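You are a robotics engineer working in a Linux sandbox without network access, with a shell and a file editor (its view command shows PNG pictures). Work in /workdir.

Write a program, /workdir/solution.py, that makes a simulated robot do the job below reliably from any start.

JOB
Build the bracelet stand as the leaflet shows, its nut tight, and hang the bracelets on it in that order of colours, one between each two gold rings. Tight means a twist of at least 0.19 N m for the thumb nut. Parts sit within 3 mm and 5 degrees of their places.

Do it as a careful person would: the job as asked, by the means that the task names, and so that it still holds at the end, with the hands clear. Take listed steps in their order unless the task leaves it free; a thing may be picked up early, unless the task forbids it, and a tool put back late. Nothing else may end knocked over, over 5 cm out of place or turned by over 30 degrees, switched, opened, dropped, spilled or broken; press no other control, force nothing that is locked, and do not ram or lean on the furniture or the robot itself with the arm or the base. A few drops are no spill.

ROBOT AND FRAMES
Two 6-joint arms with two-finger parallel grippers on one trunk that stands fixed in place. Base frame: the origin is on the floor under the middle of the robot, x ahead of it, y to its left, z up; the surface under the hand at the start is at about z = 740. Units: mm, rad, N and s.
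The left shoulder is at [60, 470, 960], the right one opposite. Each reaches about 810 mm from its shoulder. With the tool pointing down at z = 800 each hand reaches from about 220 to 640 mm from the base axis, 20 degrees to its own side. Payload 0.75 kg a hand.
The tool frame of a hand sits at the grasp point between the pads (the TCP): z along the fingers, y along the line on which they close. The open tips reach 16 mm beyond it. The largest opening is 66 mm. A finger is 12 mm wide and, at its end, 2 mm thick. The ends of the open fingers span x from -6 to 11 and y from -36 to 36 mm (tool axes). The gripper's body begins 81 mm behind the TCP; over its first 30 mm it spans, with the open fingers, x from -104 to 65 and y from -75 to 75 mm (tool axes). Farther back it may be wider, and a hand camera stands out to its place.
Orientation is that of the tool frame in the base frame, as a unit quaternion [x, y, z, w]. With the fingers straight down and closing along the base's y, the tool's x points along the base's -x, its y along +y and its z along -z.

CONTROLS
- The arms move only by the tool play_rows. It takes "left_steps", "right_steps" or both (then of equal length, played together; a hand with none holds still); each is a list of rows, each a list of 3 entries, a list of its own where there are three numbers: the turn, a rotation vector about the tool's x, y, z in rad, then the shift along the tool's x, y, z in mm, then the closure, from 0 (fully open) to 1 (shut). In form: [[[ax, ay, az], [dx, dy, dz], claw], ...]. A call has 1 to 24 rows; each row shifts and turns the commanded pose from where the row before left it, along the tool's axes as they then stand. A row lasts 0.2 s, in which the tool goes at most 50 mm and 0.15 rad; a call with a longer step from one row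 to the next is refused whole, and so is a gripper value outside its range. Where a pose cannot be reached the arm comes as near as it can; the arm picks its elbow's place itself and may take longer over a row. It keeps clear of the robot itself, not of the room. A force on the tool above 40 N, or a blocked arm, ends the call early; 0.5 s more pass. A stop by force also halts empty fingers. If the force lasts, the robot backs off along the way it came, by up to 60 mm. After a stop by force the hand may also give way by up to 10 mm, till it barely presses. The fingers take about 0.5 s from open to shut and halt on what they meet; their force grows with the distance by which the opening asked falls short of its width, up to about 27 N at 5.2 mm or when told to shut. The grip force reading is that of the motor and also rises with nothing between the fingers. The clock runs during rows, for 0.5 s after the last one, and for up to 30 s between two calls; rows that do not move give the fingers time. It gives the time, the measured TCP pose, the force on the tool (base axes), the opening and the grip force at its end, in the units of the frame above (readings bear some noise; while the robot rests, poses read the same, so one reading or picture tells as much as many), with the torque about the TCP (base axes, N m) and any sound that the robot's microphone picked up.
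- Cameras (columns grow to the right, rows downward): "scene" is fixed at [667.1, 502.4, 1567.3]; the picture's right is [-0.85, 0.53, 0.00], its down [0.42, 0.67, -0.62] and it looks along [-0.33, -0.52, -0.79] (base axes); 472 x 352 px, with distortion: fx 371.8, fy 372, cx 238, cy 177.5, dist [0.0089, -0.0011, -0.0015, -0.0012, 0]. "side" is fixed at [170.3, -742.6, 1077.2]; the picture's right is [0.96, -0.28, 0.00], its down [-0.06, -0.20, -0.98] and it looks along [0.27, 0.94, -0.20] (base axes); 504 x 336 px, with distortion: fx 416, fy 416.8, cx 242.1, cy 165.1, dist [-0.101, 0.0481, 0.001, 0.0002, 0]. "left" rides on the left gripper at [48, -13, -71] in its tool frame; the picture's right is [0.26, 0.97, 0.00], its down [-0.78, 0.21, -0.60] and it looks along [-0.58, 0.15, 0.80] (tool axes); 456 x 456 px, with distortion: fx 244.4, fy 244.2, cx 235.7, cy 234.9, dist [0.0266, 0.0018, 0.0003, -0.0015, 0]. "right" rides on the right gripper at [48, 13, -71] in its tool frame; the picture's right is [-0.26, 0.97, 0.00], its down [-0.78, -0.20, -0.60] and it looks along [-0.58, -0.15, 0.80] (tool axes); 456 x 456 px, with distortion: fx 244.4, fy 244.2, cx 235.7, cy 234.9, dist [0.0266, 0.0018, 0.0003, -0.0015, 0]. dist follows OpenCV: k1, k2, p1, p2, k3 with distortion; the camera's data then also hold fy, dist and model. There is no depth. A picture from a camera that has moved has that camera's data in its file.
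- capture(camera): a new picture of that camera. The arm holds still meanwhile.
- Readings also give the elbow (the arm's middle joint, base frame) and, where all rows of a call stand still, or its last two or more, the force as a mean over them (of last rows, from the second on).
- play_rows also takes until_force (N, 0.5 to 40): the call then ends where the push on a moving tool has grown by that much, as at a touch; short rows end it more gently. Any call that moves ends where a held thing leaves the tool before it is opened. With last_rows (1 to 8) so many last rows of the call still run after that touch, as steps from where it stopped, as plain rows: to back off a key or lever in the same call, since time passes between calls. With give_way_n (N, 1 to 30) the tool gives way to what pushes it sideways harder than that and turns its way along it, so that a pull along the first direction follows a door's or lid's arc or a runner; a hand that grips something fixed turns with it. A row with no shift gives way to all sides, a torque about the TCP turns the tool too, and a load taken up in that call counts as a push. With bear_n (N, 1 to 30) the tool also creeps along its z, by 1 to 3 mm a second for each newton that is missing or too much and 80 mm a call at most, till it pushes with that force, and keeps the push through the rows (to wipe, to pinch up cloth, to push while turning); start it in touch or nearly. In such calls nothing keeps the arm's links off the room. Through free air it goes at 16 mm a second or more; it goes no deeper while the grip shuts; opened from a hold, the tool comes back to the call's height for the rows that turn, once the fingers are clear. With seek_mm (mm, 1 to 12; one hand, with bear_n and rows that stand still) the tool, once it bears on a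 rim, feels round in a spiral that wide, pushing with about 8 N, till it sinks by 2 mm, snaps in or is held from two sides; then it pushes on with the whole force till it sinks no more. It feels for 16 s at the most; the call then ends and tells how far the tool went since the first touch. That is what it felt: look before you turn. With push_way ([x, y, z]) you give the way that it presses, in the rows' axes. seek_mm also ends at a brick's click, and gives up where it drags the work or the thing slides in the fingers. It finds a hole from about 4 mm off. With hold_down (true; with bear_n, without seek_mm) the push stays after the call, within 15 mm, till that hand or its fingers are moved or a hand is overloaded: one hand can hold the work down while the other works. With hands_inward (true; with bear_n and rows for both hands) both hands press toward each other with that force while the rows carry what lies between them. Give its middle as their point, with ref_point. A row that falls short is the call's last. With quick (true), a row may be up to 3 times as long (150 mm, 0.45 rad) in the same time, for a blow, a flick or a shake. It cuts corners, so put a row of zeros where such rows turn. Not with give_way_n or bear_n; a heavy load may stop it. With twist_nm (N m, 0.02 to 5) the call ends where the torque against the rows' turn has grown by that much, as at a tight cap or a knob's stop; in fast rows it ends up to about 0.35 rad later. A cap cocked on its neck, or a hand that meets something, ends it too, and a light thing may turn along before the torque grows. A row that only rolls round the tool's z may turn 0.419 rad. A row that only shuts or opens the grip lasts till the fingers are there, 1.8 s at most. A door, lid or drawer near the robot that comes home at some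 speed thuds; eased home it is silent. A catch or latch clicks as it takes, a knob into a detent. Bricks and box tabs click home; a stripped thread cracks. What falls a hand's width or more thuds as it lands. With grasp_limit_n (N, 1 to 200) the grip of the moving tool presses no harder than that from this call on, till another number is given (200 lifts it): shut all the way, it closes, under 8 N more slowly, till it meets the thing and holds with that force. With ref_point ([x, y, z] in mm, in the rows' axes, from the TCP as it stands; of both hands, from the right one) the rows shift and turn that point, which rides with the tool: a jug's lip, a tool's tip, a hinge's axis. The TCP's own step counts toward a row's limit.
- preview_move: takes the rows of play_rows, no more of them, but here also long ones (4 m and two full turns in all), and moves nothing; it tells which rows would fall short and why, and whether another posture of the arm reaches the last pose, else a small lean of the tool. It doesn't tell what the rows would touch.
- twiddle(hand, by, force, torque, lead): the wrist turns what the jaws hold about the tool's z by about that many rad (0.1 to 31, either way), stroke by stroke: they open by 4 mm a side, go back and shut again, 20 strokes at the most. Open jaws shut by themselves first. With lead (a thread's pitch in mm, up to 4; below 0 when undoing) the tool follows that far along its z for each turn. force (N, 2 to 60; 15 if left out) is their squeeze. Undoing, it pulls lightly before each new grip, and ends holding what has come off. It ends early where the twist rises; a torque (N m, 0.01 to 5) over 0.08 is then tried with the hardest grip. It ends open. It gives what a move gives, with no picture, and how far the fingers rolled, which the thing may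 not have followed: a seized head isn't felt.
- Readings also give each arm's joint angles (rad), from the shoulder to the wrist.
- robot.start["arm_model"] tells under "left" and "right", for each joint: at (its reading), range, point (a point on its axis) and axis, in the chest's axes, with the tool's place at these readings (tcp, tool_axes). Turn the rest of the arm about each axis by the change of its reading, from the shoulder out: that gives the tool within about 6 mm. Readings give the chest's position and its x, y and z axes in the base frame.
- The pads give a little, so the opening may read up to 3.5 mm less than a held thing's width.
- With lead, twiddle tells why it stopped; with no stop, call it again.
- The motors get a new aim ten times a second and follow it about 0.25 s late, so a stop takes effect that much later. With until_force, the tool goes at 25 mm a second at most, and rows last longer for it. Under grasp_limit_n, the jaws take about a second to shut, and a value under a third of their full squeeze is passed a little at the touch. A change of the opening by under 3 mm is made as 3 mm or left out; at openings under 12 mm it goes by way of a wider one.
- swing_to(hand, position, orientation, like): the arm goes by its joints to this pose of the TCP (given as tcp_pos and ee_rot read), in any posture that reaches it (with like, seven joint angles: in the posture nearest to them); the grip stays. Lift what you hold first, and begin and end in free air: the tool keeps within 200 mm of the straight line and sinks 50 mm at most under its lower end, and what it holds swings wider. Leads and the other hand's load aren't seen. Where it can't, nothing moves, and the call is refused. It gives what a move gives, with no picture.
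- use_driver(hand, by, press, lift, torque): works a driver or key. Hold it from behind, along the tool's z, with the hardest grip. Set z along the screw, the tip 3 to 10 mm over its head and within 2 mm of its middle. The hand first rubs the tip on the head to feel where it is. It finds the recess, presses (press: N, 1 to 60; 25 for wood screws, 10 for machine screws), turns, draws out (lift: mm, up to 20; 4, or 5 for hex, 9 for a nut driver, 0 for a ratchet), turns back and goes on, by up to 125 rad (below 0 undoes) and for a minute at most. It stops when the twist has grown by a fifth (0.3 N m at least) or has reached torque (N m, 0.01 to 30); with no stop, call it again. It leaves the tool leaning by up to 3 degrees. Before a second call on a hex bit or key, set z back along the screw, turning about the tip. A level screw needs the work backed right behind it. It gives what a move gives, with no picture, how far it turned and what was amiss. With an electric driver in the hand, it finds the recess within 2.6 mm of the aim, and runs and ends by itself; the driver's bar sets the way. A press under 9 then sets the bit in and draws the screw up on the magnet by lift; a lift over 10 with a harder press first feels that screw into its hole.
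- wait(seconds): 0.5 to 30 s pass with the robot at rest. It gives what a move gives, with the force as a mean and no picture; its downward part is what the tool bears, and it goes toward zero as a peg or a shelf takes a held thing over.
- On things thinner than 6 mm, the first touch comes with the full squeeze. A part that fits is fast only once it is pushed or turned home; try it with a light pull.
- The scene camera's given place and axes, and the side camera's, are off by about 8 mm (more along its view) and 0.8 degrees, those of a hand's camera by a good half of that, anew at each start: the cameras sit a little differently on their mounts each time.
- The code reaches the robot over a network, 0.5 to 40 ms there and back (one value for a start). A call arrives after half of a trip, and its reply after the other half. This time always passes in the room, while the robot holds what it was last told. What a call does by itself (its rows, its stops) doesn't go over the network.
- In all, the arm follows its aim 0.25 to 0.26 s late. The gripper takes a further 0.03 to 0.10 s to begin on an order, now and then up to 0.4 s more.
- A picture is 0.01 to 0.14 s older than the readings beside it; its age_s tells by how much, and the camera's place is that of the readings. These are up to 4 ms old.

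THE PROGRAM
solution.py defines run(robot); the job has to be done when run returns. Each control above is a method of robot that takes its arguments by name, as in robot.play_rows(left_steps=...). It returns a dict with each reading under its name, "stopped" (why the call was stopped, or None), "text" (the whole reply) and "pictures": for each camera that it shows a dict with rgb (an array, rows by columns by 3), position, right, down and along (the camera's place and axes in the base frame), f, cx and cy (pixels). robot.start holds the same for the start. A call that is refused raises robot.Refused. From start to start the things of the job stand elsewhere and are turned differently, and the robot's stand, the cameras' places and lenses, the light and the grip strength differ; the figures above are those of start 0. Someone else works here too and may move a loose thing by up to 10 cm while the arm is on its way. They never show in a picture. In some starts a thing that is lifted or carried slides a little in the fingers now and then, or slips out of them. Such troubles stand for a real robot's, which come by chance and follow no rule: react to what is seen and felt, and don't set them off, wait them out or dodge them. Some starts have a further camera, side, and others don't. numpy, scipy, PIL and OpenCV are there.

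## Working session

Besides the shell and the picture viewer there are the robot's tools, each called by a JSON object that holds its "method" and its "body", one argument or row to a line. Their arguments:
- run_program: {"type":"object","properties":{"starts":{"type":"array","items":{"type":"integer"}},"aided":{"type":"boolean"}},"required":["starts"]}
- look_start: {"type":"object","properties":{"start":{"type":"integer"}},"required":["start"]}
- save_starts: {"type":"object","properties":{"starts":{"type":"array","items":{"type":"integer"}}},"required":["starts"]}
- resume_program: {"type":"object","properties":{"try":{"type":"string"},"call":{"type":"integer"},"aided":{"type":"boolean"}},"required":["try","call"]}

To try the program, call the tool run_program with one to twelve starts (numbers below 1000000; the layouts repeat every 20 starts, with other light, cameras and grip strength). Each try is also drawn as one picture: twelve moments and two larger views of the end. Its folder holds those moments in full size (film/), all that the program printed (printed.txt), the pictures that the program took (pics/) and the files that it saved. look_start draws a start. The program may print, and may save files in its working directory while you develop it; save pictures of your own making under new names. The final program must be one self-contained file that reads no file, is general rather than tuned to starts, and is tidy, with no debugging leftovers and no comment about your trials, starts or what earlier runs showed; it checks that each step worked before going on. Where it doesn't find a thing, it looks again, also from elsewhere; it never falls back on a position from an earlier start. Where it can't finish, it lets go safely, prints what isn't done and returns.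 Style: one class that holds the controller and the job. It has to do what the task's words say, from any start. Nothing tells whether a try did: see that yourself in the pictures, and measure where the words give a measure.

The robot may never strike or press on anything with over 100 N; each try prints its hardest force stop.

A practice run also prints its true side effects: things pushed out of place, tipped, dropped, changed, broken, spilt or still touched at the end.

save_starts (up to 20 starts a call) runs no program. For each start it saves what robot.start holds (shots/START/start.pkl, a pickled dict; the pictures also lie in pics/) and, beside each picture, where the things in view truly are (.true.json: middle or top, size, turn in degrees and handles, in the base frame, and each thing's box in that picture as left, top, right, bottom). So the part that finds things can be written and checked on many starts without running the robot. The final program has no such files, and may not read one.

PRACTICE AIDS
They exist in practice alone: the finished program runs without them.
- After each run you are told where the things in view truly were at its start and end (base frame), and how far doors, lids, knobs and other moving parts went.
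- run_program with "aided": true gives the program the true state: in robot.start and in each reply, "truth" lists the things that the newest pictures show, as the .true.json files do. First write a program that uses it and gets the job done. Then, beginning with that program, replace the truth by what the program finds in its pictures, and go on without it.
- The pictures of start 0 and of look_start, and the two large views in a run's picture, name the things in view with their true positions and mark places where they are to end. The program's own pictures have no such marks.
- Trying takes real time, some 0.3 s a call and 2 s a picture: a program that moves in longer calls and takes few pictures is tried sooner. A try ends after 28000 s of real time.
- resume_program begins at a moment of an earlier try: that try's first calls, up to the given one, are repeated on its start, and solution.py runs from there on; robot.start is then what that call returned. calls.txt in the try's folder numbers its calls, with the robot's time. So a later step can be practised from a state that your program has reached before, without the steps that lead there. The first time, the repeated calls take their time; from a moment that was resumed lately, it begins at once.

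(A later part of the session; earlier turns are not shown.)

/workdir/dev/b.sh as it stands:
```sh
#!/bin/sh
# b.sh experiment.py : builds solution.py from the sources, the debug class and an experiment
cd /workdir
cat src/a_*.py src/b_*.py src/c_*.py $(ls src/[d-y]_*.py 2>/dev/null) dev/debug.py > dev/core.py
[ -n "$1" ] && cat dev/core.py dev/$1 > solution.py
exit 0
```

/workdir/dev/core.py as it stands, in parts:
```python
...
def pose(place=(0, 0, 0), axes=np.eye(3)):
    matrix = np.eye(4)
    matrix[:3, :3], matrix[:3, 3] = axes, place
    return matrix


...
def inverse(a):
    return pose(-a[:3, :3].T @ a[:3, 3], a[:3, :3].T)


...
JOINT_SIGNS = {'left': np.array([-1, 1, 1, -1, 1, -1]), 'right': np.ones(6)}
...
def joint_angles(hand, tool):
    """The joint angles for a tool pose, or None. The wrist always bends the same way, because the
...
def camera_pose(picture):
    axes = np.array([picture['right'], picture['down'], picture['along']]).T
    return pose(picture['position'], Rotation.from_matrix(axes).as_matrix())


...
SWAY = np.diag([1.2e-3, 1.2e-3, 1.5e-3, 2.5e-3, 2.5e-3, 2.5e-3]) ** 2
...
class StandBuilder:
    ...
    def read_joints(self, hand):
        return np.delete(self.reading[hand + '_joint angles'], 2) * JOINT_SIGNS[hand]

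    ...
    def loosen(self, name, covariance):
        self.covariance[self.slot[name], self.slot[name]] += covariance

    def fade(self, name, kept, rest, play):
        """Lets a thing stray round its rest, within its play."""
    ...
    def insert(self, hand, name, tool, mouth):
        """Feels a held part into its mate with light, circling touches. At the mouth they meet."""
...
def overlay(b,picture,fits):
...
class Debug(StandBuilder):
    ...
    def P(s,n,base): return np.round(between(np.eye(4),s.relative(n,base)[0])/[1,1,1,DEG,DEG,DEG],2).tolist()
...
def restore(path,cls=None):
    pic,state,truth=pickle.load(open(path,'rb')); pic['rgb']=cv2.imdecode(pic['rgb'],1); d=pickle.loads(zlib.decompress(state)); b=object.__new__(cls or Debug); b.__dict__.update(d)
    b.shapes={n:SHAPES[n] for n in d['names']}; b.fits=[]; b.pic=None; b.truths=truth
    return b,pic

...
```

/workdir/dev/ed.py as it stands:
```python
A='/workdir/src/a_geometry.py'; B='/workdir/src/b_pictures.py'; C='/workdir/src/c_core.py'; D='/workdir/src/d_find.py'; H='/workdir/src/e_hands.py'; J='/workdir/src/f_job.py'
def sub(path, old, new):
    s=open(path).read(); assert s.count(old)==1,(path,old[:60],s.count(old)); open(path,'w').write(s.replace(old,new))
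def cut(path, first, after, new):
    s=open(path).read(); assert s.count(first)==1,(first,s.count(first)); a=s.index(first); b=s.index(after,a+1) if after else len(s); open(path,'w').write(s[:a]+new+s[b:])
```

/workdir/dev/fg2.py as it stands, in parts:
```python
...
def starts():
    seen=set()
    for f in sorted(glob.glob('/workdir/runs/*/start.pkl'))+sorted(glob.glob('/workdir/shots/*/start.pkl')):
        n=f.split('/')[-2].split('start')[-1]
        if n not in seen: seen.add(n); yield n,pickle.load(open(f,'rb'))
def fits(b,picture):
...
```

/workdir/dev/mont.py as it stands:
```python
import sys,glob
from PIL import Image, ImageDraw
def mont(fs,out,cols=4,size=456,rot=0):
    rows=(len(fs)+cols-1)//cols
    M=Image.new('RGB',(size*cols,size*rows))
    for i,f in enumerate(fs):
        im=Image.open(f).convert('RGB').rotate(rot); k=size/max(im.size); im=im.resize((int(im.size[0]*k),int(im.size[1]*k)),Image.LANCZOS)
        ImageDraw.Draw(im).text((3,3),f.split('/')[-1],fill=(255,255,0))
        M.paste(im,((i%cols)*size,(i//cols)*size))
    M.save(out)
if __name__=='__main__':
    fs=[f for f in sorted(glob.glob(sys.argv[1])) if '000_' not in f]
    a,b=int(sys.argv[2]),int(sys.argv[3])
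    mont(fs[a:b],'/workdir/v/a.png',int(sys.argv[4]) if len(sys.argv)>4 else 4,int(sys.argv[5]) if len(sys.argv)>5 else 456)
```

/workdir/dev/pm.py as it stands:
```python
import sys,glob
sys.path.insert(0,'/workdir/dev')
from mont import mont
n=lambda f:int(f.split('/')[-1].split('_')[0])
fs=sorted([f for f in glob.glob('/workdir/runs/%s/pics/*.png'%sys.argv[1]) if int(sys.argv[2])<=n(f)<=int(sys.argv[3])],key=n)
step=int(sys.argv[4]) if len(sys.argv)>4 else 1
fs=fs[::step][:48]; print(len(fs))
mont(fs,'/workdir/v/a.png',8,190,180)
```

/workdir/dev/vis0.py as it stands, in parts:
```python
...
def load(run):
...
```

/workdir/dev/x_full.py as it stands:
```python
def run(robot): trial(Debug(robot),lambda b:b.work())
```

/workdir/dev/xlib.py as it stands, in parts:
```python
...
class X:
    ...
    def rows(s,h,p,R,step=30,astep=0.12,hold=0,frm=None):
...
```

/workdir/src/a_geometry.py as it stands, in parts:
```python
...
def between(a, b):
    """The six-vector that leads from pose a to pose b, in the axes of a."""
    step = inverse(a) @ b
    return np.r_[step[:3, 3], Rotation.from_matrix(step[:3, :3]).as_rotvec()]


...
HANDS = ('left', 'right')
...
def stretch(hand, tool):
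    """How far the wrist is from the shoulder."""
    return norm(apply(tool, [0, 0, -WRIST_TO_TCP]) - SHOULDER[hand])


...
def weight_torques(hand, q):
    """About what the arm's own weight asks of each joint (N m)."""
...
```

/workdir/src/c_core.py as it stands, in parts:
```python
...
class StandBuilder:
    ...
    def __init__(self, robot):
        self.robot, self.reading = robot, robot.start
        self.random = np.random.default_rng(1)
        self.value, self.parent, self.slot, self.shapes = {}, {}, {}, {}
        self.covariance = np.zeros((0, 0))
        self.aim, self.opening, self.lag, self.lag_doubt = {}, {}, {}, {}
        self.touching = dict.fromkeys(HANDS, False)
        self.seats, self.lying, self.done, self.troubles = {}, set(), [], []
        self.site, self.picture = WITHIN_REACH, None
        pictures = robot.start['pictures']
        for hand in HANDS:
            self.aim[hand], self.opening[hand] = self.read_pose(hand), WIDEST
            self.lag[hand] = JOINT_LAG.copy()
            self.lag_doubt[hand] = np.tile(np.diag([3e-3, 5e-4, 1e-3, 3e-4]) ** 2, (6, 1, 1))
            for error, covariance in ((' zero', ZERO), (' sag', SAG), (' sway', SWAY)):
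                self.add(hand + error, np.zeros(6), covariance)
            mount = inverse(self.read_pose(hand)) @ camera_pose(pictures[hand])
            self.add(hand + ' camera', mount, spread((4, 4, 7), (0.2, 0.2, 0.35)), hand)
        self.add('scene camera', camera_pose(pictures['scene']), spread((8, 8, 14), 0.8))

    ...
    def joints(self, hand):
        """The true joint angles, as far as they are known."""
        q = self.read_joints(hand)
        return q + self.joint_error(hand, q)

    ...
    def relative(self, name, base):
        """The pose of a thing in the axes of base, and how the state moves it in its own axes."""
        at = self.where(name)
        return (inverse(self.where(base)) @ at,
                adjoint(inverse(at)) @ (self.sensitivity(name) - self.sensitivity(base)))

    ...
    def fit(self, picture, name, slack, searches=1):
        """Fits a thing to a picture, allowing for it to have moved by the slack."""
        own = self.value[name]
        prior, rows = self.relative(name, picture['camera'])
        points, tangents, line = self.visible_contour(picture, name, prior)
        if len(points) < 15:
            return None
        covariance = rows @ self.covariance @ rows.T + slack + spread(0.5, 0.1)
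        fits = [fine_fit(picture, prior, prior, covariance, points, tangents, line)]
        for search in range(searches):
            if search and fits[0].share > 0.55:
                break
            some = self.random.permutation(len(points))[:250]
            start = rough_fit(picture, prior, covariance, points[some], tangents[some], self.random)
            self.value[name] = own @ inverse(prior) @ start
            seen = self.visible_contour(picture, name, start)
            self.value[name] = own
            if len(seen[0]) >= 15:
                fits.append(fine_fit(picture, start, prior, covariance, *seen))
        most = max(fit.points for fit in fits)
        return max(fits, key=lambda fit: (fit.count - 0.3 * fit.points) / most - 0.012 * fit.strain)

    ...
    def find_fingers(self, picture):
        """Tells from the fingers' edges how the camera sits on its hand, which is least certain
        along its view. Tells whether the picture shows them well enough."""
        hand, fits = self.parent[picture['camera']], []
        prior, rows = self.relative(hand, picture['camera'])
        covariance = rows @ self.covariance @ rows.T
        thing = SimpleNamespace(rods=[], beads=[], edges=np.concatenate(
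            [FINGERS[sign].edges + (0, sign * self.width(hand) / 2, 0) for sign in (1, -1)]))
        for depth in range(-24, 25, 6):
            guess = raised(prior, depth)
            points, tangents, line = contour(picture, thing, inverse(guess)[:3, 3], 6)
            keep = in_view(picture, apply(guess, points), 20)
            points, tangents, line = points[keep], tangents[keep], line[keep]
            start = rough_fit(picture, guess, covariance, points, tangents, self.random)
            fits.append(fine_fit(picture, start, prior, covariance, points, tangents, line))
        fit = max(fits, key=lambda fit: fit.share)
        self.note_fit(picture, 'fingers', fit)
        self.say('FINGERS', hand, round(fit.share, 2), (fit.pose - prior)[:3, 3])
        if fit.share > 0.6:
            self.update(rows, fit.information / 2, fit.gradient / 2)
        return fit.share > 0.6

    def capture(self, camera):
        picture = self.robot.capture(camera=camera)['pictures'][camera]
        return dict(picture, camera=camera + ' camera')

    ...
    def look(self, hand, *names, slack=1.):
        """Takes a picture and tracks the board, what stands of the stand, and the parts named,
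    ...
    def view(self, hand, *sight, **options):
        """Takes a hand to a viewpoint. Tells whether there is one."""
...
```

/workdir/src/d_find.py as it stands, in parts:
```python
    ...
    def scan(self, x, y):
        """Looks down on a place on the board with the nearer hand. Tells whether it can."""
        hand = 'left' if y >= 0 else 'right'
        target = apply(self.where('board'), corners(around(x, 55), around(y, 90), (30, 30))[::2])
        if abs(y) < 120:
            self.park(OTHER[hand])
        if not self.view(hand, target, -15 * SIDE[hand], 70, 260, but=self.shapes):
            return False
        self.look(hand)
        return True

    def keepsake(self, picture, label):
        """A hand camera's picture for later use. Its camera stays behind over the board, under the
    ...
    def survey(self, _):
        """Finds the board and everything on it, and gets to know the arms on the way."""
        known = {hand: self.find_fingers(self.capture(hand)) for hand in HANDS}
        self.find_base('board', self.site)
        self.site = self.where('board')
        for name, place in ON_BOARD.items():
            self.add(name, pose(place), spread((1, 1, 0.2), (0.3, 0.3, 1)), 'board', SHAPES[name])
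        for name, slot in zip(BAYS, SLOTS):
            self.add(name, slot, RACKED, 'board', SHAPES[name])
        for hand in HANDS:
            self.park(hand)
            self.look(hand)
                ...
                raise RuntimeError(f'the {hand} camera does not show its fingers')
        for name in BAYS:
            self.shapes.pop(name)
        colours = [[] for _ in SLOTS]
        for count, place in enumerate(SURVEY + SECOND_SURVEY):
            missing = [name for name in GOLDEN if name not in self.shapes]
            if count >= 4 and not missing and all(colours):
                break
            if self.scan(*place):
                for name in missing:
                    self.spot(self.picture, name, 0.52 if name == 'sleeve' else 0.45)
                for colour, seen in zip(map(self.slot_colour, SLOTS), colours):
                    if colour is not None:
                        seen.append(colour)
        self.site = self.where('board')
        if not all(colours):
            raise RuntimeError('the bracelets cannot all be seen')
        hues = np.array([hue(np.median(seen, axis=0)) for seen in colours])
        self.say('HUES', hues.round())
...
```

```bash
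cd /workdir && python - <<'E'
exec(open('dev/ed.py').read())
sub(C,'''        """Tells from the fingers' edges how the camera sits on its hand, which is least certain
        along its view. Tells whether the picture shows them well enough."""
''','''        """Learns from the fingers' edges how the camera sits on its hand, unless that is known by
        now. It is least certain along the camera's view."""
''')
sub(C,'''        covariance = rows @ self.covariance @ rows.T
        thing = SimpleNamespace(rods''','''        covariance = rows @ self.covariance @ rows.T
        if covariance[:3, :3].max() < 0.5:
            return
        thing = SimpleNamespace(rods''')
sub(C,'''        return fit.share > 0.6
''','')
sub(D,'''        known = {hand: self.find_fingers(self.capture(hand)) for hand in HANDS}
''','''        for hand in HANDS:
            self.find_fingers(self.capture(hand))
''')
sub(D,'''            self.look(hand)
            if not self.find_fingers(self.picture) and not known[hand]:
                raise RuntimeError(f'the {hand} camera does not show its fingers')
''','''            self.look(hand)
            self.find_fingers(self.picture)
''')
sub(D,'''            if self.scan(*place):
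                for name in missing:''','''            if self.scan(*place):
                self.find_fingers(self.picture)
                for name in missing:''')
E
sh dev/b.sh x_full.py; cd dev; python - <<'E'
from fg2 import *
R={(r[0],r[1]):r for r in pickle.load(open('/workdir/v/fg.pkl','rb'))}
worst=0; cv=[]
for n,st in starts():
    for h in HANDS:
        b=Debug(SimpleNamespace(start=st)); b.note=lambda *a:0; m0=b.value[h+' camera']; b.find_fingers(dict(st['pictures'][h],camera=h+' camera'))
        d=between(m0,b.value[h+' camera'])[:3]; rows=b.relative(h,h+' camera')[1]; cv.append((rows@b.covariance@rows.T)[:3,:3].max())
        if norm(d-R[n,h][3][:3])>1 or b.fits[-1][1].share<.7: print(n,h,d,R[n,h][3],b.fits[-1][1].share)
print(max(cv),np.median(cv))
E
cd ..; grep -n "TURN nut" -A32 runs/059_start101/log.txt | cut -c1-170
```

```text
41 left [ 0.8 -4.7 11.1] [ 0.9 -4.6 11.1  0.2 -0.1 -0.1] 0.6821375337912988
5008 left [2.9 3.6 8.3] [ 2.4  3.2  8.3 -0.2  0.4 -0.3] 0.6917570897287414
5013 left [-0.8 -2.   6.4] [-0.7 -1.8  6.4  0.2 -0.1 -0.6] 0.6653995510242441
8 left [ 5.2 -1.3 -4.6] [ 5.1 -1.8 -4.5 -0.5  0.1  0.3] 0.6455223720630378
0.15411001280992787 0.09483573118992153
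216:[ 314.7] TURN nut left -0.3 width 25.9
217-[ 314.7] PUT nut 11.862122729300538 [-113.2  245.8    8. ]
218-[ 327.3]   move l 42 [415. 276. 807.] e [ 1. -3. -2. -6. -2.  9.] [ 0.2 -0.6  0.8] F [-2.7, 1.9, 1.7]
219-[ 327.3]   pic 107 left  board:0.83/88/3,3 nut:0.64/44/0,0
220-[ 330.2]   move l 9 [415. 276. 784.] e [ 0. -3. -4. -7. -2.  9.] [ 0.3 -1.6  1. ] F [-1.5, 3.1, 1.8]
221-[ 330.2]   pic 108 left  board:0.83/60/2,2 nut:0.62/42/0,0
222-[ 332.1]   move l 4 [415. 276. 777.] e [ 0. -6. -0.  1. -4.  3.] [ 0.9 -1.4  1.8] F [-1.9, 1.3, 1.8]
223-[ 336.1]   move l 9 [395. 247. 809.] e [-0. -6. -3.  3. -5.  3.] [ 1.6 -2.6  2.6] F [0.7, -1.0, -3.7]
224-[ 336.1]   pic 109 left  board:0.91/70/0,0 nut:0.60/32/1,1
225-[ 342.6]   move l 19 [405. 300. 841.] e [-3.  5.  3. -9. -4.  4.] [-1.9 -1.3 -2.5] F [4.8, -2.2, -2.7]
226-[ 342.6]   pic 110 left  board:0.86/173/1,1 foot:0.72/23/1,1 bar:0.75/36/1,1 post:0.77/20/0,0
227-[ 342.6] FOUND nut [-110.74, 245.03, 7.89, 0.09, -0.07, 175.46] [(1.48, [0.49], [-101.0, 246.0, 8.0], [0.0, 0.0, 1.0]), (1.45, [0.48], [-110.0, 246.0, 8.0], [0.0, 0.0
228-[ 342.6] PICK nut left 11.6 [-2.7 -7.8 -5.6] [-110.74, 245.03, 7.89, 0.09, -0.07, 175.46]
229-[ 350.7]   move l 20 [433. 331. 805.] e [-2. -0. 12.  4.  2. -5.] [-5.  -0.3 -1.6] F [-4.5, -0.9, 1.6]
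230-[ 350.7]   pic 111 left  board:0.80/117/1,1 foot:0.86/19/1,1 nut:0.67/58/3,3
231-[ 353.2]   move l 7 [429. 308. 791.] e [-2.  1. -3.  5. -0. -4.] [ 0.1 -0.2 -0.3] F [0.1, 0.8, 1.8]
232-[ 353.2]   pic 112 left  board:0.70/76/1,1 nut:0.64/35/2,2
233-[ 356.3]   move l 10 [424. 287. 776.] e [ -4.   4. -11.   5.   6.  -6.] [ 1.1 -1.5  0.1] F [0.7, -0.4, 2.0]
234-[ 356.3]   pic 113 left  board:0.74/46/1,1 nut:0.74/44/3,3
235-[ 357.8]   move l 2 [424. 287. 777.] e [-0.  3. -8. -1.  6.  3.] [ 1.8 -0.7  0.9] F [4.8, -0.5, -3.6]
236-[ 357.8]   pic 114 left  board:0.71/47/2,2 nut:0.74/44/4,4
237-[ 359.3]   move l 2 [424. 288. 778.] e [-0. -3.  0. -3. -2.  1.] [ 1.1 -0.4  1.1] F [5.0, -0.3, -3.4]
238-[ 359.3]   pic 115 left  board:0.64/43/3,3 nut:0.63/45/1,1
239-[ 360.8]   move l 2 [421. 289. 776.] e [ 1. -1.  7. -1. -3.  2.] [-1.5  0.8 -0.8] F [0.4, -0.1, 2.2]
240-[ 362.1]   pic 116 left  board:0.72/39/1,1 nut:0.61/36/3,3
241-[ 365.8]   move l 13 [420. 290. 821.] e [ 1. -0.  2.  3.  1. -3.] [-1.   0.7 -0.4] F [2.2, -1.0, -4.6]
242-[ 365.8]   pic 117 left  board:0.89/85/1,1 foot:0.81/25/0,0 nut:0.61/34/1,1
243:[ 365.8] TURN nut left 14.9 width 25.1
244-[ 377.2]   move l 44 [590.  41. 998.] e [  9.   2. -14.  -6.   7.  10.] [4.4 4.3 3. ] F [-5.4, 7.6, -1.0]
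245-[ 377.2]   pic 118 left  bar:0.56/48/2,2 post:0.71/19/1,1 nut:0.72/41/0,0
246-[ 387.6]   move r 36 [590. -62. 988.] e [-6. -1. -7. -6.  3.  3.] [ 2.7 -3.1  2.5] F [-9.8, -4.4, 0.0]
247-[ 387.6] OBSERVER [590.4 -62.1 988.4] [ 1.3  9.2 -3.6]
248-[ 387.6]   pic 119 left  bar:0.61/54/0,0 post:0.71/19/4,4 nut:0.75/42/0,0
249-[ 387.6]   pic 120 right bar:0.68/87/4,4 post:0.60/8/5,5 nut:0.72/24/4,4
250-[ 390.3]   move l 7 [587.  37. 981.] e [  2.   6. -14.   4.   1.  -1.] [2.6 0.1 2.1] F [0.4, -0.5, 2.0]
251-[ 390.3]   pic 121 left  bar:0.70/105/1,1 post:0.78/23/2,2 nut:0.69/39/1,1
252-[ 390.3]   pic 122 right bar:0.69/88/4,4 post:0.64/8/1,1 nut:0.62/20/2,2
253-[ 392.4]   move l 4 [586.  38. 971.] e [  3.   6.  -3. -10.   8.   9.] [ 0.6  2.1 -4.2] F [-5.1, 7.7, -0.6]
254-[ 392.4]   pic 123 left  bar:0.71/143/1,1 post:0.69/19/1,1 nut:0.71/40/1,1
255-[ 392.4]   pic 124 right bar:0.67/85/2,2 post:0.66/9/2,2 nut:0.55/19/0,0
256-[ 394.4]   move l 3 [586.  36. 973.] e [  1.   3. -12.  -7.   5.  10.] [ 1.  -0.2  1.7] F [6.1, -8.7, -1.6]
257-[ 394.4]   pic 125 left  bar:0.72/129/0,0 post:0.62/18/1,1 nut:0.72/41/1,1
258-[ 394.4]   pic 126 right bar:0.68/88/2,2 post:0.64/8/2,2 nut:0.60/21/4,4
259-[ 396.3]   move l 3 [585.  36. 976.] e [-0.  0. -2.  3.  2. -2.] [0.3 0.1 0.9] F [9.1, -10.9, -1.8]
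260-[ 396.3]   pic 127 left  bar:0.72/128/2,2 post:0.69/20/2,2 nut:0.68/39/1,1
261-[ 396.3]   pic 128 right bar:0.69/89/1,1 post:0.64/8/2,2 nut:0.54/18/3,3
262-[ 398.4]   move l 4 [585.  35. 971.] e [-1. -1.  2.  2. -2. -7.] [-0.2 -0.4  0.3] F [-0.7, -1.3, 2.5]
263-[ 398.4]   pic 129 left  bar:0.73/138/1,1 post:0.65/17/2,2 nut:0.68/38/1,1
264-[ 398.4]   pic 130 right bar:0.68/86/1,1 post:0.62/8/3,3 nut:0.58/20/3,3
265-[ 398.4] HOVER nut [-0.23, -0.46, 41.12, -0.08, -0.3, -74.72]
266-[ 403.3]   move l 18 [586.  37. 965.] e [ 2. -3.  0. -1. -3.  9.] [1.  0.6 2.3] F [8.4, -10.2, -2.0]
267-[ 403.3]   pic 131 left  bar:0.67/133/1,1 nut:0.67/40/1,1
268-[ 403.3]   pic 132 right bar:0.65/77/2,2 nut:0.53/18/2,2
269-[ 403.3] PECK nut [-0.15, 0.42, 33.82, 0.47, -0.33, -75.15]
270-[ 407.8]   move l 16 [592.  46. 963.] e [  1. -10.  13.  19.  -9. -18.] [ 0.9  3.6 -0.1] F [-6.9, 3.8, 1.4]
271-[ 407.8]   pic 133 left  board:0.71/41/0,0 bar:0.57/110/3,3 nut:0.53/31/3,3
272-[ 407.8]   pic 134 right bar:0.69/78/2,2 nut:0.59/25/7,7
273-[ 412.4]   move l 9 [580.  83. 986.] e [  0. -10.  22.  10. -16. -13.] [-0.4  3.3 -2.9] F [8.4, -5.3, -0.7]
274-[ 412.4]   pic 135 left  board:0.79/48/0,0 bar:0.59/111/1,1 nut:0.65/35/1,1
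275-[ 412.4]   pic 136 right bar:0.70/81/0,0 nut:0.54/30/2,2
```

```bash
cd /workdir/dev && cat ../runs/058_start101/pics/294_left.json; echo; cat > rp.py <<'E'
from core import *
import json,sys
from PIL import Image
def load(run,f):
    j=json.load(open('/workdir/runs/%s/pics/%s.json'%(run,f))); j['rgb']=np.array(Image.open('/workdir/runs/%s/pics/%s.png'%(run,f)).convert('RGB')); return j
def feed(b,st,run,f,calls=1):
    h=f.split('_')[1]; pic=load(run,f)
    m0=inverse(pose(st[h+'_tcp_pos'],Rotation.from_quat(st[h+'_ee_rot']).as_matrix()))@camera_pose(st['pictures'][h])
    q=joint_angles(h,camera_pose(pic)@inverse(m0)); before=b.read_joints(h)
    b.reading[h+'_joint angles']=np.insert(q*JOINT_SIGNS[h],2,0)
    if calls:
        kept=0.95*np.exp(-norm(q-before)/0.5); b.fade(h+' sway',kept,None,SWAY); b.loosen(h+' zero',SWAY*(1-kept**2)*.02)
        for name,seat in b.seats.items(): b.fade(name,0.8**calls,*seat)
    b.capture=lambda c:dict(pic,camera=h+' camera'); b.fits=[]; return h
if __name__=='__main__':
  st=pickle.load(open('/workdir/runs/059_start101/start.pkl','rb'))
  for seed in range(4):
    b,pic=restore('/workdir/runs/059_start101/p106.pkl'); b.random=np.random.default_rng(seed); b.flush=lambda:0; ims=[]
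    for f,slack,calls in (('290_left',3,1),('294_left',3,3),('297_left',3,0),('298_right',3,2),('300_left',.5,1),('301_right',.5,0),('303_left',.5,1),('304_right',.5,0)):
        h=feed(b,st,'058_start101',f,calls); b.look(h,'nut',slack=slack)
        print(f,b.P('nut','bar')[:3],b.P('nut','left')[:3],b.P('bar','foot')[:3],' '.join('%s:%.2f/%d/%.0f'%(n,f.share,f.count,getattr(f,'surprise',0)) for n,f in b.fits if f))
        ims.append(cv2.resize(overlay(b,b.picture,b.fits),(456,456),interpolation=cv2.INTER_AREA))
    print()
    cv2.imwrite('/workdir/v/a%d.png'%seed,np.vstack([np.hstack(ims[:4]),np.hstack(ims[4:])])[...,::-1])
E
python rp.py
```

```text
{"position": [505.3, 8.4, 1012.0], "right": [-0.1862, 0.9496, -0.2525], "down": [-0.0105, 0.255, 0.9669], "along": [0.9824, 0.1827, -0.0375], "f": 244.4, "cx": 235.7, "cy": 234.9, "fy": 244.2, "dist": [0.0266, 0.0018, 0.0003, -0.0015, 0], "model": "radial", "age_s": 0.048}
290_left [34.87, 211.44, -110.47] [7.09, 0.03, 10.44] [0.67, -0.14, 134.93] board:0.86/86/2 foot:0.90/29/0 nut:0.57/39/150
294_left [0.04, 3.53, 76.64] [7.24, -0.0, 10.19] [2.29, -2.42, 134.93] bar:0.62/61/3 post:0.52/13/2 nut:0.68/48/0
297_left [-0.41, 3.46, 76.77] [7.32, -0.01, 10.04] [2.52, -2.35, 134.93] bar:0.64/61/1 post:0.50/13/1 nut:0.69/48/0
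298_right [5.86, 4.36, 74.93] [6.89, 0.14, 10.88] [-0.94, -2.57, 135.19] board:0.67/16/1 bar:0.60/115/4 post:0.82/23/2 nut:0.66/12/6
300_left [-1.82, 0.24, 34.37] [6.89, 0.17, 10.9] [-0.17, -3.33, 135.09] board:0.99/17/2 bar:0.66/151/3 nut:0.63/43/2
301_right [-0.84, 0.48, 33.89] [6.82, 0.19, 10.99] [-0.89, -3.42, 135.21] board:0.65/15/0 bar:0.59/112/3 post:0.74/17/1 nut:0.73/9/1
303_left [-4.08, -0.29, 35.8] [6.92, 0.15, 10.83] [1.17, -3.64, 135.19] bar:0.13/26/0 post:0.20/5/0 nut:0.60/41/1 nut:0.62/42/2 post:0.21/5/0 bar:0.13/26/0 bar:0.13/26/0 post:0.18/5/0 nut:0.61/42/2 nut:0.61/41/2 post:0.28/7/0 bar:0.70/162/16 board:0.00/0/0
304_right [-8.58, -0.89, 40.45] [7.07, 0.1, 10.58] [0.73, -3.55, 135.25] board:0.60/14/0 bar:0.14/26/0 post:0.46/17/10 nut:0.32/4/0 nut:0.47/5/2 post:0.56/16/7 bar:0.14/26/0 board:0.59/14/13 board:0.60/14/0 bar:0.14/26/0 post:0.47/17/8 nut:0.46/5/6 nut:0.48/5/0 post:0.52/12/0 bar:0.61/101/14 board:0.18/6/0

290_left [34.89, 211.41, -110.49] [7.08, 0.03, 10.44] [0.67, -0.14, 134.93] board:0.86/86/2 foot:0.89/30/1 nut:0.57/39/150
294_left [0.02, 3.53, 76.64] [7.24, 0.0, 10.18] [2.3, -2.42, 134.93] bar:0.62/61/3 post:0.52/13/2 nut:0.69/49/0
297_left [-0.42, 3.45, 76.77] [7.33, -0.02, 10.03] [2.52, -2.34, 134.93] bar:0.64/61/1 post:0.50/13/1 nut:0.69/48/0
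298_right [5.88, 4.35, 75.07] [6.9, 0.13, 10.87] [-0.96, -2.6, 135.19] board:0.67/16/1 bar:0.60/115/4 post:0.82/23/2 nut:0.60/12/5
300_left [-1.9, 0.21, 34.42] [6.9, 0.16, 10.89] [-0.13, -3.33, 135.09] board:0.99/17/3 bar:0.66/152/3 nut:0.63/43/2
301_right [-0.86, 0.46, 33.9] [6.83, 0.19, 10.98] [-0.89, -3.44, 135.21] board:0.65/15/0 bar:0.59/113/3 post:0.74/17/1 nut:0.73/9/1
303_left [-4.1, -0.29, 35.81] [6.93, 0.15, 10.82] [1.17, -3.65, 135.18] bar:0.13/26/0 post:0.21/5/0 nut:0.60/41/1 nut:0.62/42/2 post:0.21/5/0 bar:0.13/26/0 bar:0.13/26/0 post:0.19/5/0 nut:0.61/42/2 nut:0.61/41/2 post:0.26/7/0 bar:0.70/162/16 board:0.00/0/0
304_right [-8.49, -0.88, 40.38] [7.07, 0.1, 10.58] [0.7, -3.54, 135.24] board:0.60/14/0 bar:0.14/26/0 post:0.53/14/5 nut:0.19/2/0 nut:0.48/5/2 post:0.56/16/6 bar:0.14/27/0 board:0.59/14/13 board:0.60/14/0 bar:0.14/26/0 post:0.47/17/8 nut:0.45/5/0 nut:0.49/6/0 post:0.46/17/0 bar:0.58/102/14 board:0.20/6/0

290_left [34.83, 211.44, -110.46] [7.09, -0.01, 10.42] [0.67, -0.14, 134.93] board:0.86/86/2 foot:0.90/29/0 nut:0.56/40/150
294_left [-0.01, 3.49, 76.65] [7.25, -0.03, 10.16] [2.31, -2.41, 134.93] bar:0.62/61/3 post:0.52/13/2 nut:0.69/49/0
297_left [-0.36, 3.43, 76.75] [7.32, -0.03, 10.02] [2.47, -2.34, 134.93] bar:0.63/61/0 post:0.50/13/1 nut:0.69/49/0
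298_right [5.88, 4.34, 75.03] [6.91, 0.12, 10.87] [-0.98, -2.6, 135.19] board:0.67/16/1 bar:0.60/115/4 post:0.82/23/2 nut:0.62/12/5
300_left [-1.91, 0.2, 34.4] [6.91, 0.15, 10.89] [-0.14, -3.34, 135.1] board:0.99/17/2 bar:0.66/152/3 nut:0.63/43/2
301_right [-0.86, 0.46, 33.88] [6.84, 0.18, 10.99] [-0.9, -3.44, 135.21] board:0.65/15/0 bar:0.59/113/3 post:0.74/17/1 nut:0.72/9/1
303_left [-4.1, -0.31, 35.79] [6.94, 0.14, 10.82] [1.17, -3.66, 135.19] bar:0.13/26/0 post:0.21/5/0 nut:0.59/40/1 nut:0.61/42/2 post:0.21/5/0 bar:0.13/26/0 bar:0.13/26/0 post:0.19/5/0 nut:0.61/42/2 nut:0.61/41/2 post:0.29/8/0 bar:0.70/162/16 board:0.00/0/0
304_right [-8.34, -0.87, 40.25] [7.08, 0.09, 10.59] [0.63, -3.55, 135.25] board:0.60/14/0 bar:0.14/26/0 post:0.46/17/10 nut:0.32/4/0 nut:0.48/5/2 post:0.57/16/6 bar:0.14/27/0 board:0.58/13/14 board:0.60/14/0 bar:0.14/26/0 post:0.47/17/8 nut:0.45/5/0 nut:0.50/6/0 post:0.46/17/0 bar:0.59/103/14 board:0.20/6/0

290_left [34.88, 211.42, -110.49] [7.09, 0.03, 10.43] [0.67, -0.14, 134.93] board:0.86/86/2 foot:0.89/30/1 nut:0.57/39/150
294_left [0.04, 3.5, 76.64] [7.23, -0.02, 10.19] [2.31, -2.38, 134.93] bar:0.63/61/3 post:0.52/13/2 nut:0.67/46/0
297_left [-0.48, 3.42, 76.8] [7.31, -0.02, 10.05] [2.6, -2.3, 134.93] bar:0.63/62/1 post:0.50/13/1 nut:0.69/49/0
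298_right [5.88, 4.39, 75.01] [6.88, 0.13, 10.86] [-0.94, -2.59, 135.19] board:0.67/16/1 bar:0.60/115/4 post:0.82/23/2 nut:0.65/12/6
300_left [-1.84, 0.23, 34.39] [6.88, 0.16, 10.89] [-0.16, -3.32, 135.09] board:0.99/17/3 bar:0.66/152/3 nut:0.63/43/2
301_right [-0.86, 0.47, 33.9] [6.82, 0.18, 10.97] [-0.88, -3.42, 135.21] board:0.65/15/0 bar:0.59/112/3 post:0.74/17/1 nut:0.73/9/1
303_left [-4.1, -0.3, 35.82] [6.93, 0.15, 10.79] [1.17, -3.64, 135.18] bar:0.13/26/0 post:0.20/5/0 nut:0.60/41/1 nut:0.61/42/2 post:0.20/5/0 bar:0.13/26/0 bar:0.13/26/0 post:0.20/5/0 nut:0.61/42/2 nut:0.61/42/2 post:0.30/8/0 bar:0.70/162/16 board:0.00/0/0
304_right [-8.33, -0.86, 40.25] [7.07, 0.1, 10.56] [0.6, -3.53, 135.24] board:0.60/14/0 bar:0.14/26/0 post:0.46/17/10 nut:0.32/4/0 nut:0.47/5/3 post:0.57/17/6 bar:0.14/28/0 board:0.57/13/14 board:0.60/14/0 bar:0.14/26/0 post:0.47/17/8 nut:0.45/5/0 nut:0.49/6/0 post:0.46/17/0 bar:0.59/102/14 board:0.20/6/0
```

```bash
cd /workdir/dev && python - <<'E'
from rp import *
import glob
st=pickle.load(open('/workdir/runs/059_start101/start.pkl','rb'))
fs=sorted([f.split('/')[-1][:-5] for f in glob.glob('/workdir/runs/058_start101/pics/*.json') if 'true' not in f and ('left' in f or 'right' in f)])
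last={}
for f in fs:
    n=int(f[:3]); h=f[4:]
    if not 66<n<312: continue
    pic=json.load(open('/workdir/runs/058_start101/pics/%s.json'%f))
    m0=inverse(pose(st[h+'_tcp_pos'],Rotation.from_quat(st[h+'_ee_rot']).as_matrix()))@camera_pose(st['pictures'][h])
    t=camera_pose(pic)@inverse(m0); q=joint_angles(h,t)
    if h in last and norm(last[h]-t[:3,3])<.4: continue
    last[h]=t[:3,3]
    print(f[:5],t[:3,3].round().astype(int),int(stretch(h,t)),end=' | ')
print()
for n in (106,118):
    b,_=restore('/workdir/runs/059_start101/p%d.pkl'%n); print(b.lag['left']*1000, weight_torques('left',b.joints('left')))
E
python pm.py 058_start101 92 205 1
```

```text
067_r [560  16 862] 538 | 073_l [352  53 836] 446 | 075_l [ 323   61 1022] 517 | 083_r [345  34 823] 521 | 092_l [ 339   60 1013] 553 | 094_l [ 353  239 1005] 482 | 097_l [223 102 955] 391 | 102_l [361  47 826] 493 | 104_l [367  67 827] 393 | 107_l [311  69 798] 353 | 113_l [353  54 831] 447 | 115_l [ 339   63 1012] 550 | 118_l [310 150 976] 444 | 120_l [222 101 957] 393 | 125_l [361  47 826] 493 | 127_l [364  68 825] 390 | 129_l [313  65 802] 353 | 137_r [321  50 800] 535 | 139_r [342  51 784] 541 | 141_r [360  51 767] 547 | 143_r [361  52 767] 548 | 145_r [361  52 810] 545 | 149_r [588  35 987] 594 | 152_l [534  99 931] 432 | 156_r [585  36 969] 581 | 159_r [587  37 940] 577 | 163_r [585  36 924] 573 | 166_r [586  37 915] 573 | 169_r [586  34 910] 570 | 172_r [585  34 880] 565 | 175_r [582  35 841] 562 | 178_r [582  36 815] 560 | 192_r [ 556 -216 1060] 575 | 194_r [ 398   74 1022] 573 | 201_r [510  40 971] 598 | 203_r [587  -6 849] 595 | 205_r [537  13 839] 538 | 212_l [378  49 832] 449 | 214_l [395  53 806] 455 | 216_l [413  55 790] 463 | 218_l [415  54 788] 464 | 220_l [415  56 788] 464 | 224_l [416  57 829]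 466 | 228_l [586  53 997] 601 | 232_r [458 -17 959] 453 | 234_l [579  56 979] 587 | 237_l [577  55 966] 581 | 240_l [577  55 964] 581 | 243_l [579  53 977] 586 | 246_l [580  53 968] 585 | 249_l [579  54 973] 584 | 253_l [580  54 971] 583 | 256_l [581  55 958] 582 | 259_l [581  54 945] 580 | 262_l [582  54 931] 578 | 265_l [583  54 925] 576 | 268_l [582  55 923] 575 | 271_l [554  56 960] 563 | 279_l [619 263 842] 531 | 282_l [613 286 801] 529 | 284_l [618 263 781] 539 | 286_l [624 247 765] 546 | 288_l [626 246 765] 546 | 290_l [625 246 808] 544 | 294_l [ 590   24 1006] 602 | 298_r [549 -92 981] 485 | 300_l [584  19 965] 598 | 303_l [583  20 981] 601 | 306_l [591  20 985] 603 | 309_l [592  20 995] 601 | 
[[-3.2  0.   2.8  0. ]
 [-4.2  2.5  3.6  1.4]
 [-2.6  0.   1.9  0.5]
 [-9.4  0.4  2.3 -0. ]
 [ 5.8 -0.1  3.7  0.1]
 [-3.4  0.   3.3  0. ]] [ 0.  10.1  3.8  0.5 -0.1  0. ]
[[ -2.    0.    2.6   0. ]
 [ -4.7   2.5   3.5   1.4]
 [ -9.5  -0.2   2.4   0.4]
 [-17.6   0.6   2.4   0. ]
 [  8.1  -0.1   3.9   0.1]
 [ 10.2   0.    3.2   0. ]] [ 0.  10.2  4.4 -0.5  0.3 -0. ]
43
```

View /workdir/v/a.png

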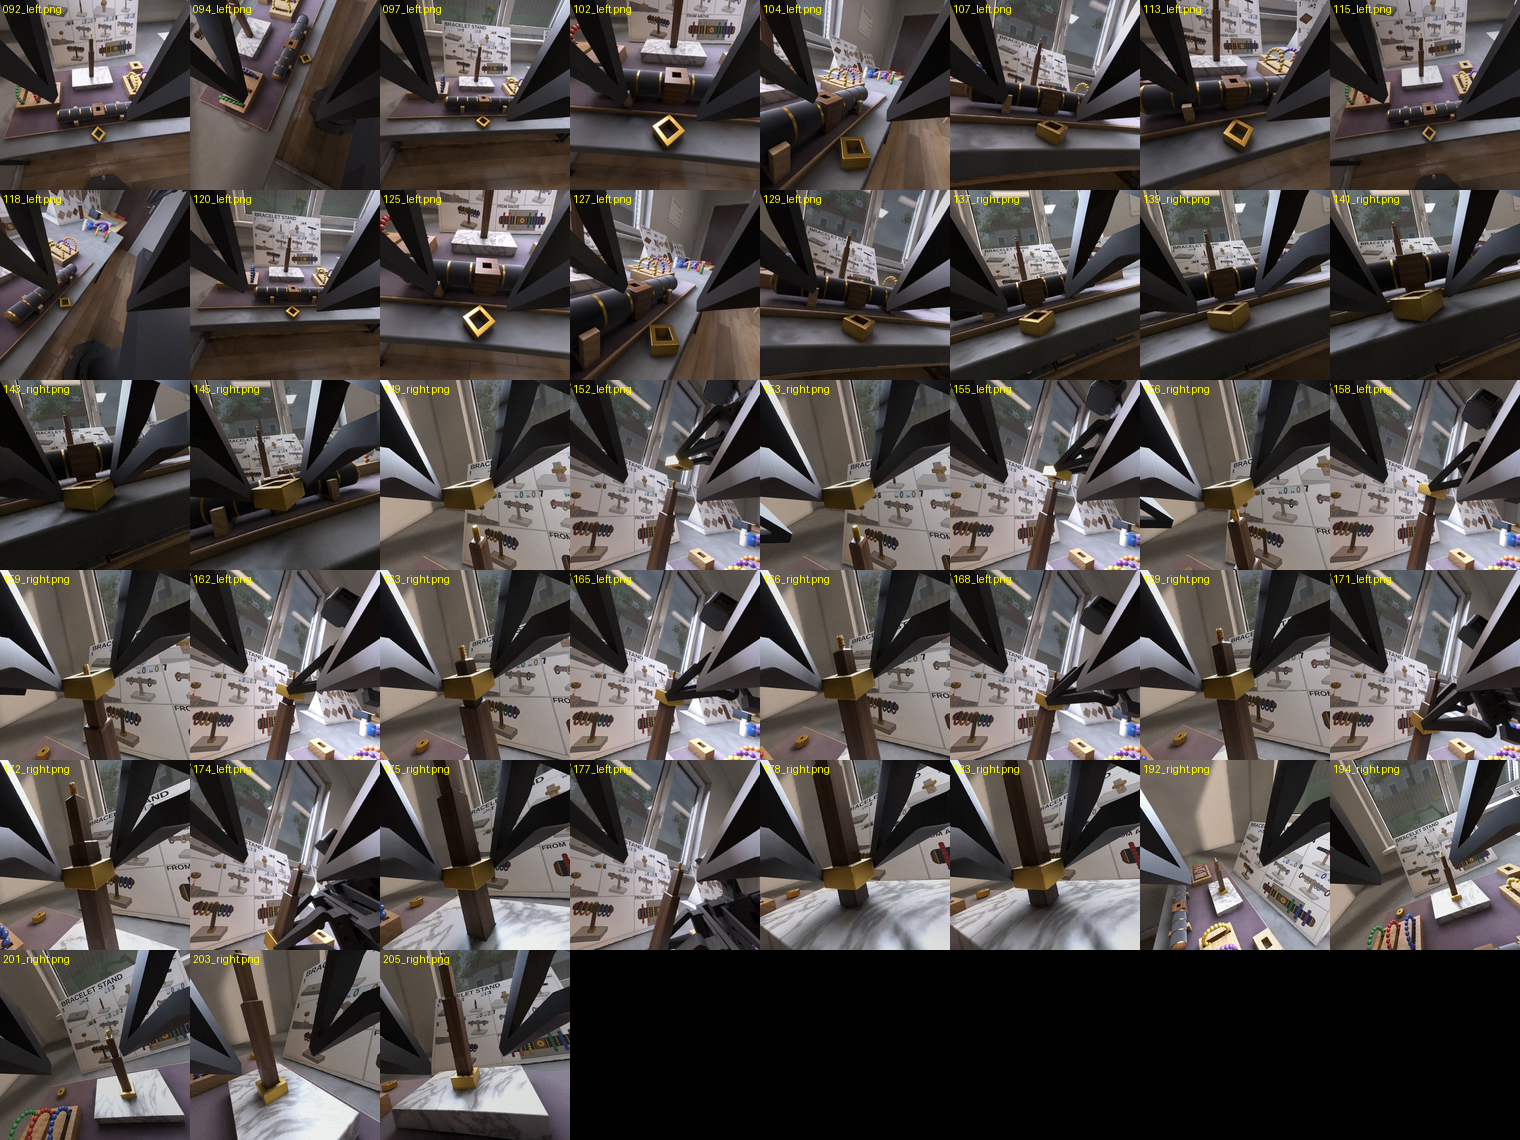

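```bash
cd /workdir && cat > dev/me.py <<'E'
import re,glob,sys,numpy as np
out=[]
for f in sorted(sum([glob.glob('/workdir/runs/%s*/log.txt'%p) for p in sys.argv[1:]],[])):
    stage=''
    for l in open(f):
        m=re.match(r'\[ *([\d.]+)\] +move (.) (\d+) \[(.*?)\] e \[(.*?)\] \[(.*?)\] F (.*)',l)
        if m:
            p,e,d=(np.array(m[k].split(),float) for k in (4,5,6)); out.append((np.linalg.norm(d),f.split('/')[-2],m[1],m[2],int(m[3]),p,e,d,stage))
        elif 'pic' not in l and 'TEXT' not in l: stage=l[9:24].strip()
n=np.array([o[0] for o in out]); short=np.array([o[4]<14 for o in out])
print(len(n),np.percentile(n[short],[50,90,99,99.9]).round(1),np.percentile(n[~short],[50,90,99,99.9]).round(1))
np.set_printoptions(suppress=True)
for o in sorted([o for o in out if o[4]<14],key=lambda o:-o[0])[:22]: print(*o[1:])
print()
for o in sorted([o for o in out if o[4]>=14],key=lambda o:-o[0])[:10]: print(*o[1:])
E
python dev/me.py 05; grep -n "HOVER post" -A32 runs/059_start96/log.txt | grep -v " pic " | cut -c1-170
```

```text
4538 [ 1.6  3.2  6.6 12.7] [ 2.7  5.8  8.7 11.5]
059_start96 101.1 r 8 [595.  25. 848.] [  1. -15. -15.  -7. -10.   7.] [ 4.3  4.4 18.8] PECK post [0.54
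057_start79 267.7 l 6 [494.  65. 933.] [ -2. -15. -16.  10.   4.   4.] [ 2.9 -2.4 15. ] SEAT bar [0.4,
057_start79 265.1 l 6 [492.  67. 933.] [  1. -17. -11.   5.  -2.  10.] [ 3.3 -1.8 14.6] PECK bar [-0.61
059_start92 90.0 r 6 [496.  30. 841.] [ -0. -10. -11.   1.   9.  21.] [ 1.9  2.7 11.1] PECK post [-0.5
059_start92 92.5 r 5 [495.  30. 841.] [  0.  -8. -10.   0.   6.  25.] [1.8 2.5 9.6] SEAT post [0.45
057_start73 117.5 l 13 [506. 365. 803.] [ -8.   5.  10.  16.  -3. -21.] [-7.  -2.5 -6.2] PICK sleeve lef
059_start91 268.1 l 5 [323.  60. 786.] [-16. -17.   2.  -1.  18.  29.] [-5.2 -2.7  7.7] PICK bar left 9
059_start91 232.7 l 10 [324.  60. 786.] [-13. -18.   1.  -9.  22.  34.] [-4.4 -1.7  8.1] PICK bar left 9
059_start101 571.0 l 5 [588.  34. 968.] [ -1.  -5. -17.  -3.   3.   5.] [-0.1 -1.4  9.2] stroke False 0
059_start91 235.1 l 6 [325.  60. 786.] [-14. -16.  -0.  -8.  23.  38.] [-4.2 -1.8  7.8] PICK bar left 9
059_start91 333.0 l 5 [324.  61. 786.] [-13. -15.  -1.  -6.  19.  37.] [-4.  -2.6  7.5] PICK bar left 9
059_start91 330.9 l 10 [324.  61. 785.] [-13. -17.   3.  -7.  14.  18.] [-4.6 -2.2  7.1] PICK bar left 9
059_start91 300.6 l 5 [324.  61. 786.] [-12. -18.   5.   0.  13.  29.] [-3.9 -2.   7.5] PICK bar left 6
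059_start91 265.8 l 10 [323.  61. 784.] [-13. -18.   9.  -2.  11.  16.] [-5.2 -1.1  6.5] PICK bar left 9
057_start73 87.1 r 7 [500.  25. 834.] [ 3. -3. -9. 10.  2. -2.] [0.6 3.6 7. ] PECK post [-0.0
059_start101 440.1 l 5 [587.  32. 967.] [ -1.   4. -27.  -2.  -1.   8.] [ 1.  -2.4  7.4] OBSERVER [514.7
057_start80 411.4 l 4 [496.  30. 966.] [ -0.   3. -21.  19.  11.   3.] [1.9 1.2 7.3] OBSERVER [440.1
059_start91 335.4 l 6 [324.  61. 784.] [-14. -13.   2.  -1.  17.  37.] [-4.3 -1.9  6. ] PICK bar left 9
059_start91 298.5 l 10 [324.  62. 784.] [-12. -17.  10.   5.  11.   8.] [-4.2 -0.7  6.3] PICK bar left 6
059_start101 438.0 l 3 [586.  31. 954.] [ -3.  34. -47.  -4.  10.  14.] [ 0.2 -3.7 -6.4] OBSERVER [514.7
057_start84 103.8 r 7 [495.  24. 834.] [ 1. -8. -4.  3. -2. 19.] [1.8 1.7 6.9] PECK post [0.07
057_start82 115.6 l 11 [379. 375. 811.] [-16.  -2.   8.  17.  -3. -32.] [-5.9 -3.8 -2. ] PICK sleeve lef

057_start86 1301.4 l 40 [394. -21. 921.] [ -5. -14.  -6.  11.   1.   5.] [-1.8 -4.7 11.5] PICK purple lef
059_start101 1429.3 r 28 [ 438. -149.  849.] [ 11.  -7.  -5. -24.  -1.  32.] [-1.8  9.6  6.4] PICK purple rig
059_start91 1534.4 r 29 [ 338. -155.  845.] [  5. -22.  -4.  -9. -12.  -7.] [-1.   7.8  8.3] PICK purple rig
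059_start96 1310.7 l 29 [ 483.   91. 1001.] [  9.   1. -18. -14.   7.  12.] [7.3 3.2 8. ] OVER orange 13.
059_start91 871.8 l 24 [488.  30. 949.] [-16.  -4.   6.  -9.  -2.  12.] [-7.9 -7.6  1.7] stroke False 0
057_start87 937.7 r 39 [ 296. -345. 1050.] [  3.  -7.  32. -14.  -6.  26.] [-3.9 -4.4 -9.4] PICK yellow lef
059_start91 416.8 r 33 [ 298. -342. 1050.] [  1.  -9.  40.  -5. -28.  12.] [ -2.4  -1.9 -10.5] MARK bar call 2
059_start91 1574.6 r 35 [ 296. -340. 1049.] [-3. 13. 16. 11.  6.  8.] [ -3.   -0.5 -10.5] PICK red left 1
057_start73 1164.6 r 20 [ 376.  -47. 1030.] [ -1.  15.  -2. -29.  25.  36.] [ -3.8  -0.6 -10.2] TURN orange rig
059_start91 1452.4 r 18 [ 374.  -46. 1026.] [ -2.  15.  -6. -35.  19.  35.] [-2.  -1.1 -9.6] TURN orange rig
63:[  93.2] HOVER post [0.19, 0.44, 4.89, 0.14, -0.14, -0.17]
64-[  98.2]   move r 18 [590.  20. 848.] e [  1.  -8.   9. -22.  -6.  19.] [-0.2 -0.7  2.2] F [-7.0, -5.9, 2.6]
67-[  98.2] PECK post [0.54, -0.52, -2.42, 0.08, -0.58, -0.15]
68-[ 101.1]   move r 8 [595.  25. 848.] e [  1. -15. -15.  -7. -10.   7.] [ 4.3  4.4 18.8] F [-6.9, -4.5, 8.8]
71-[ 101.1] SEAT post [0.42, -0.04, -1.3, -4.44, 3.66, -0.42]
72-[ 101.1] TROUBLE post a place is out of reach ['mount:1942', 'lower:1925', 'move:1245', 'trace:1231', 'reaching:171']
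73-[ 101.1] MARK trouble_post1 call 61
74-[ 105.6]   move l 9 [527. 108. 886.] e [-7.  3. -3. -8.  5.  7.] [-1.4 -3.7  0.1] F [5.7, -4.4, -2.6]
75-[ 113.0]   move l 28 [ 298.  339. 1057.] e [ 12.   1.   6. -28.  -2.  33.] [-1.7 -1.3 -2.8] F [3.3, -3.0, 1.3]
77-[ 113.0] FOUND post [57.47, 0.23, 42.06, 47.54, -112.55, -27.15] [(3.35, [0.81], [57.0, 0.0, 44.0], [-0.8, -0.0, -0.5]), (3.34, [0.8], [56.0, 0.0, 45.0], [-0.8, -0.0, 
78-[ 113.0] TURN post right inf width 24.4
79-[ 123.5]   move l 32 [569.  82. 861.] e [-8.  1. -3. -4. 13.  1.] [-4.8 -4.9 -0.5] F [-5.7, 2.7, 2.1]
80-[ 123.5] OBSERVER [569.2  82.4 860.9] [ 3.6 -5.9 -7.2]
83-[ 123.5] TROUBLE post a place is out of reach ['mount:1942', 'lower:1925', 'move:1245', 'trace:1231', 'reaching:171']
84-[ 123.5] MARK trouble_post2 call 70
85-[ 133.3]   move l 32 [ 300.  341. 1059.] e [ 9. -4.  5. -4. -8.  9.] [ 0.6  1.3 -0.4] F [3.4, -2.0, 0.8]
87-[ 133.3] FOUND post [57.3, 0.29, 42.48, 47.73, -112.84, -26.98] [(3.5, [0.84], [58.0, 0.0, 41.0], [-0.9, -0.0, -0.5]), (3.47, [0.83], [62.0, 0.0, 33.0], [-0.9, -0.0, -
88-[ 141.6]   move r 9 [566.  -3. 863.] e [ -0.  -7.   8. -13.  -7.  15.] [ 0.  -1.1  2.1] F [7.4, 5.1, -2.9]
89-[ 150.3]   move r 34 [ 298. -337. 1056.] e [  0.  -0.  13.  17. -12. -14.] [-1.9  2.5 -4. ] F [3.3, 1.6, 0.5]
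90-[ 160.8]   move r 37 [ 531. -112.  964.] e [ 1. -5. -3.  1. -2. -2.] [0.4 0.9 4. ] F [-9.7, -3.8, -1.0]
92-[ 166.2]   move r 20 [358.  27. 969.] e [ 1.  7. -9. -3.  5. -7.] [ 0.6  0.7 -0.4] F [3.3, 9.8, 0.8]
94-[ 175.5]   move r 36 [ 298. -338. 1057.] e [ 6. -1. 11.  5. -7.  6.] [-2.1  1.8 -3.1] F [2.6, 2.0, 2.7]
95-[ 175.5] FOUND post [59.17, -1.16, 2.0, -3.88, 3.2, -0.24] [(3.09, [0.47, 0.61], [61.0, -0.0, 6.0], [-0.0, 0.0, 1.0]), (1.58, [0.39, 0.21], [61.0, -0.0, 6.0], [-0.0, 0
```

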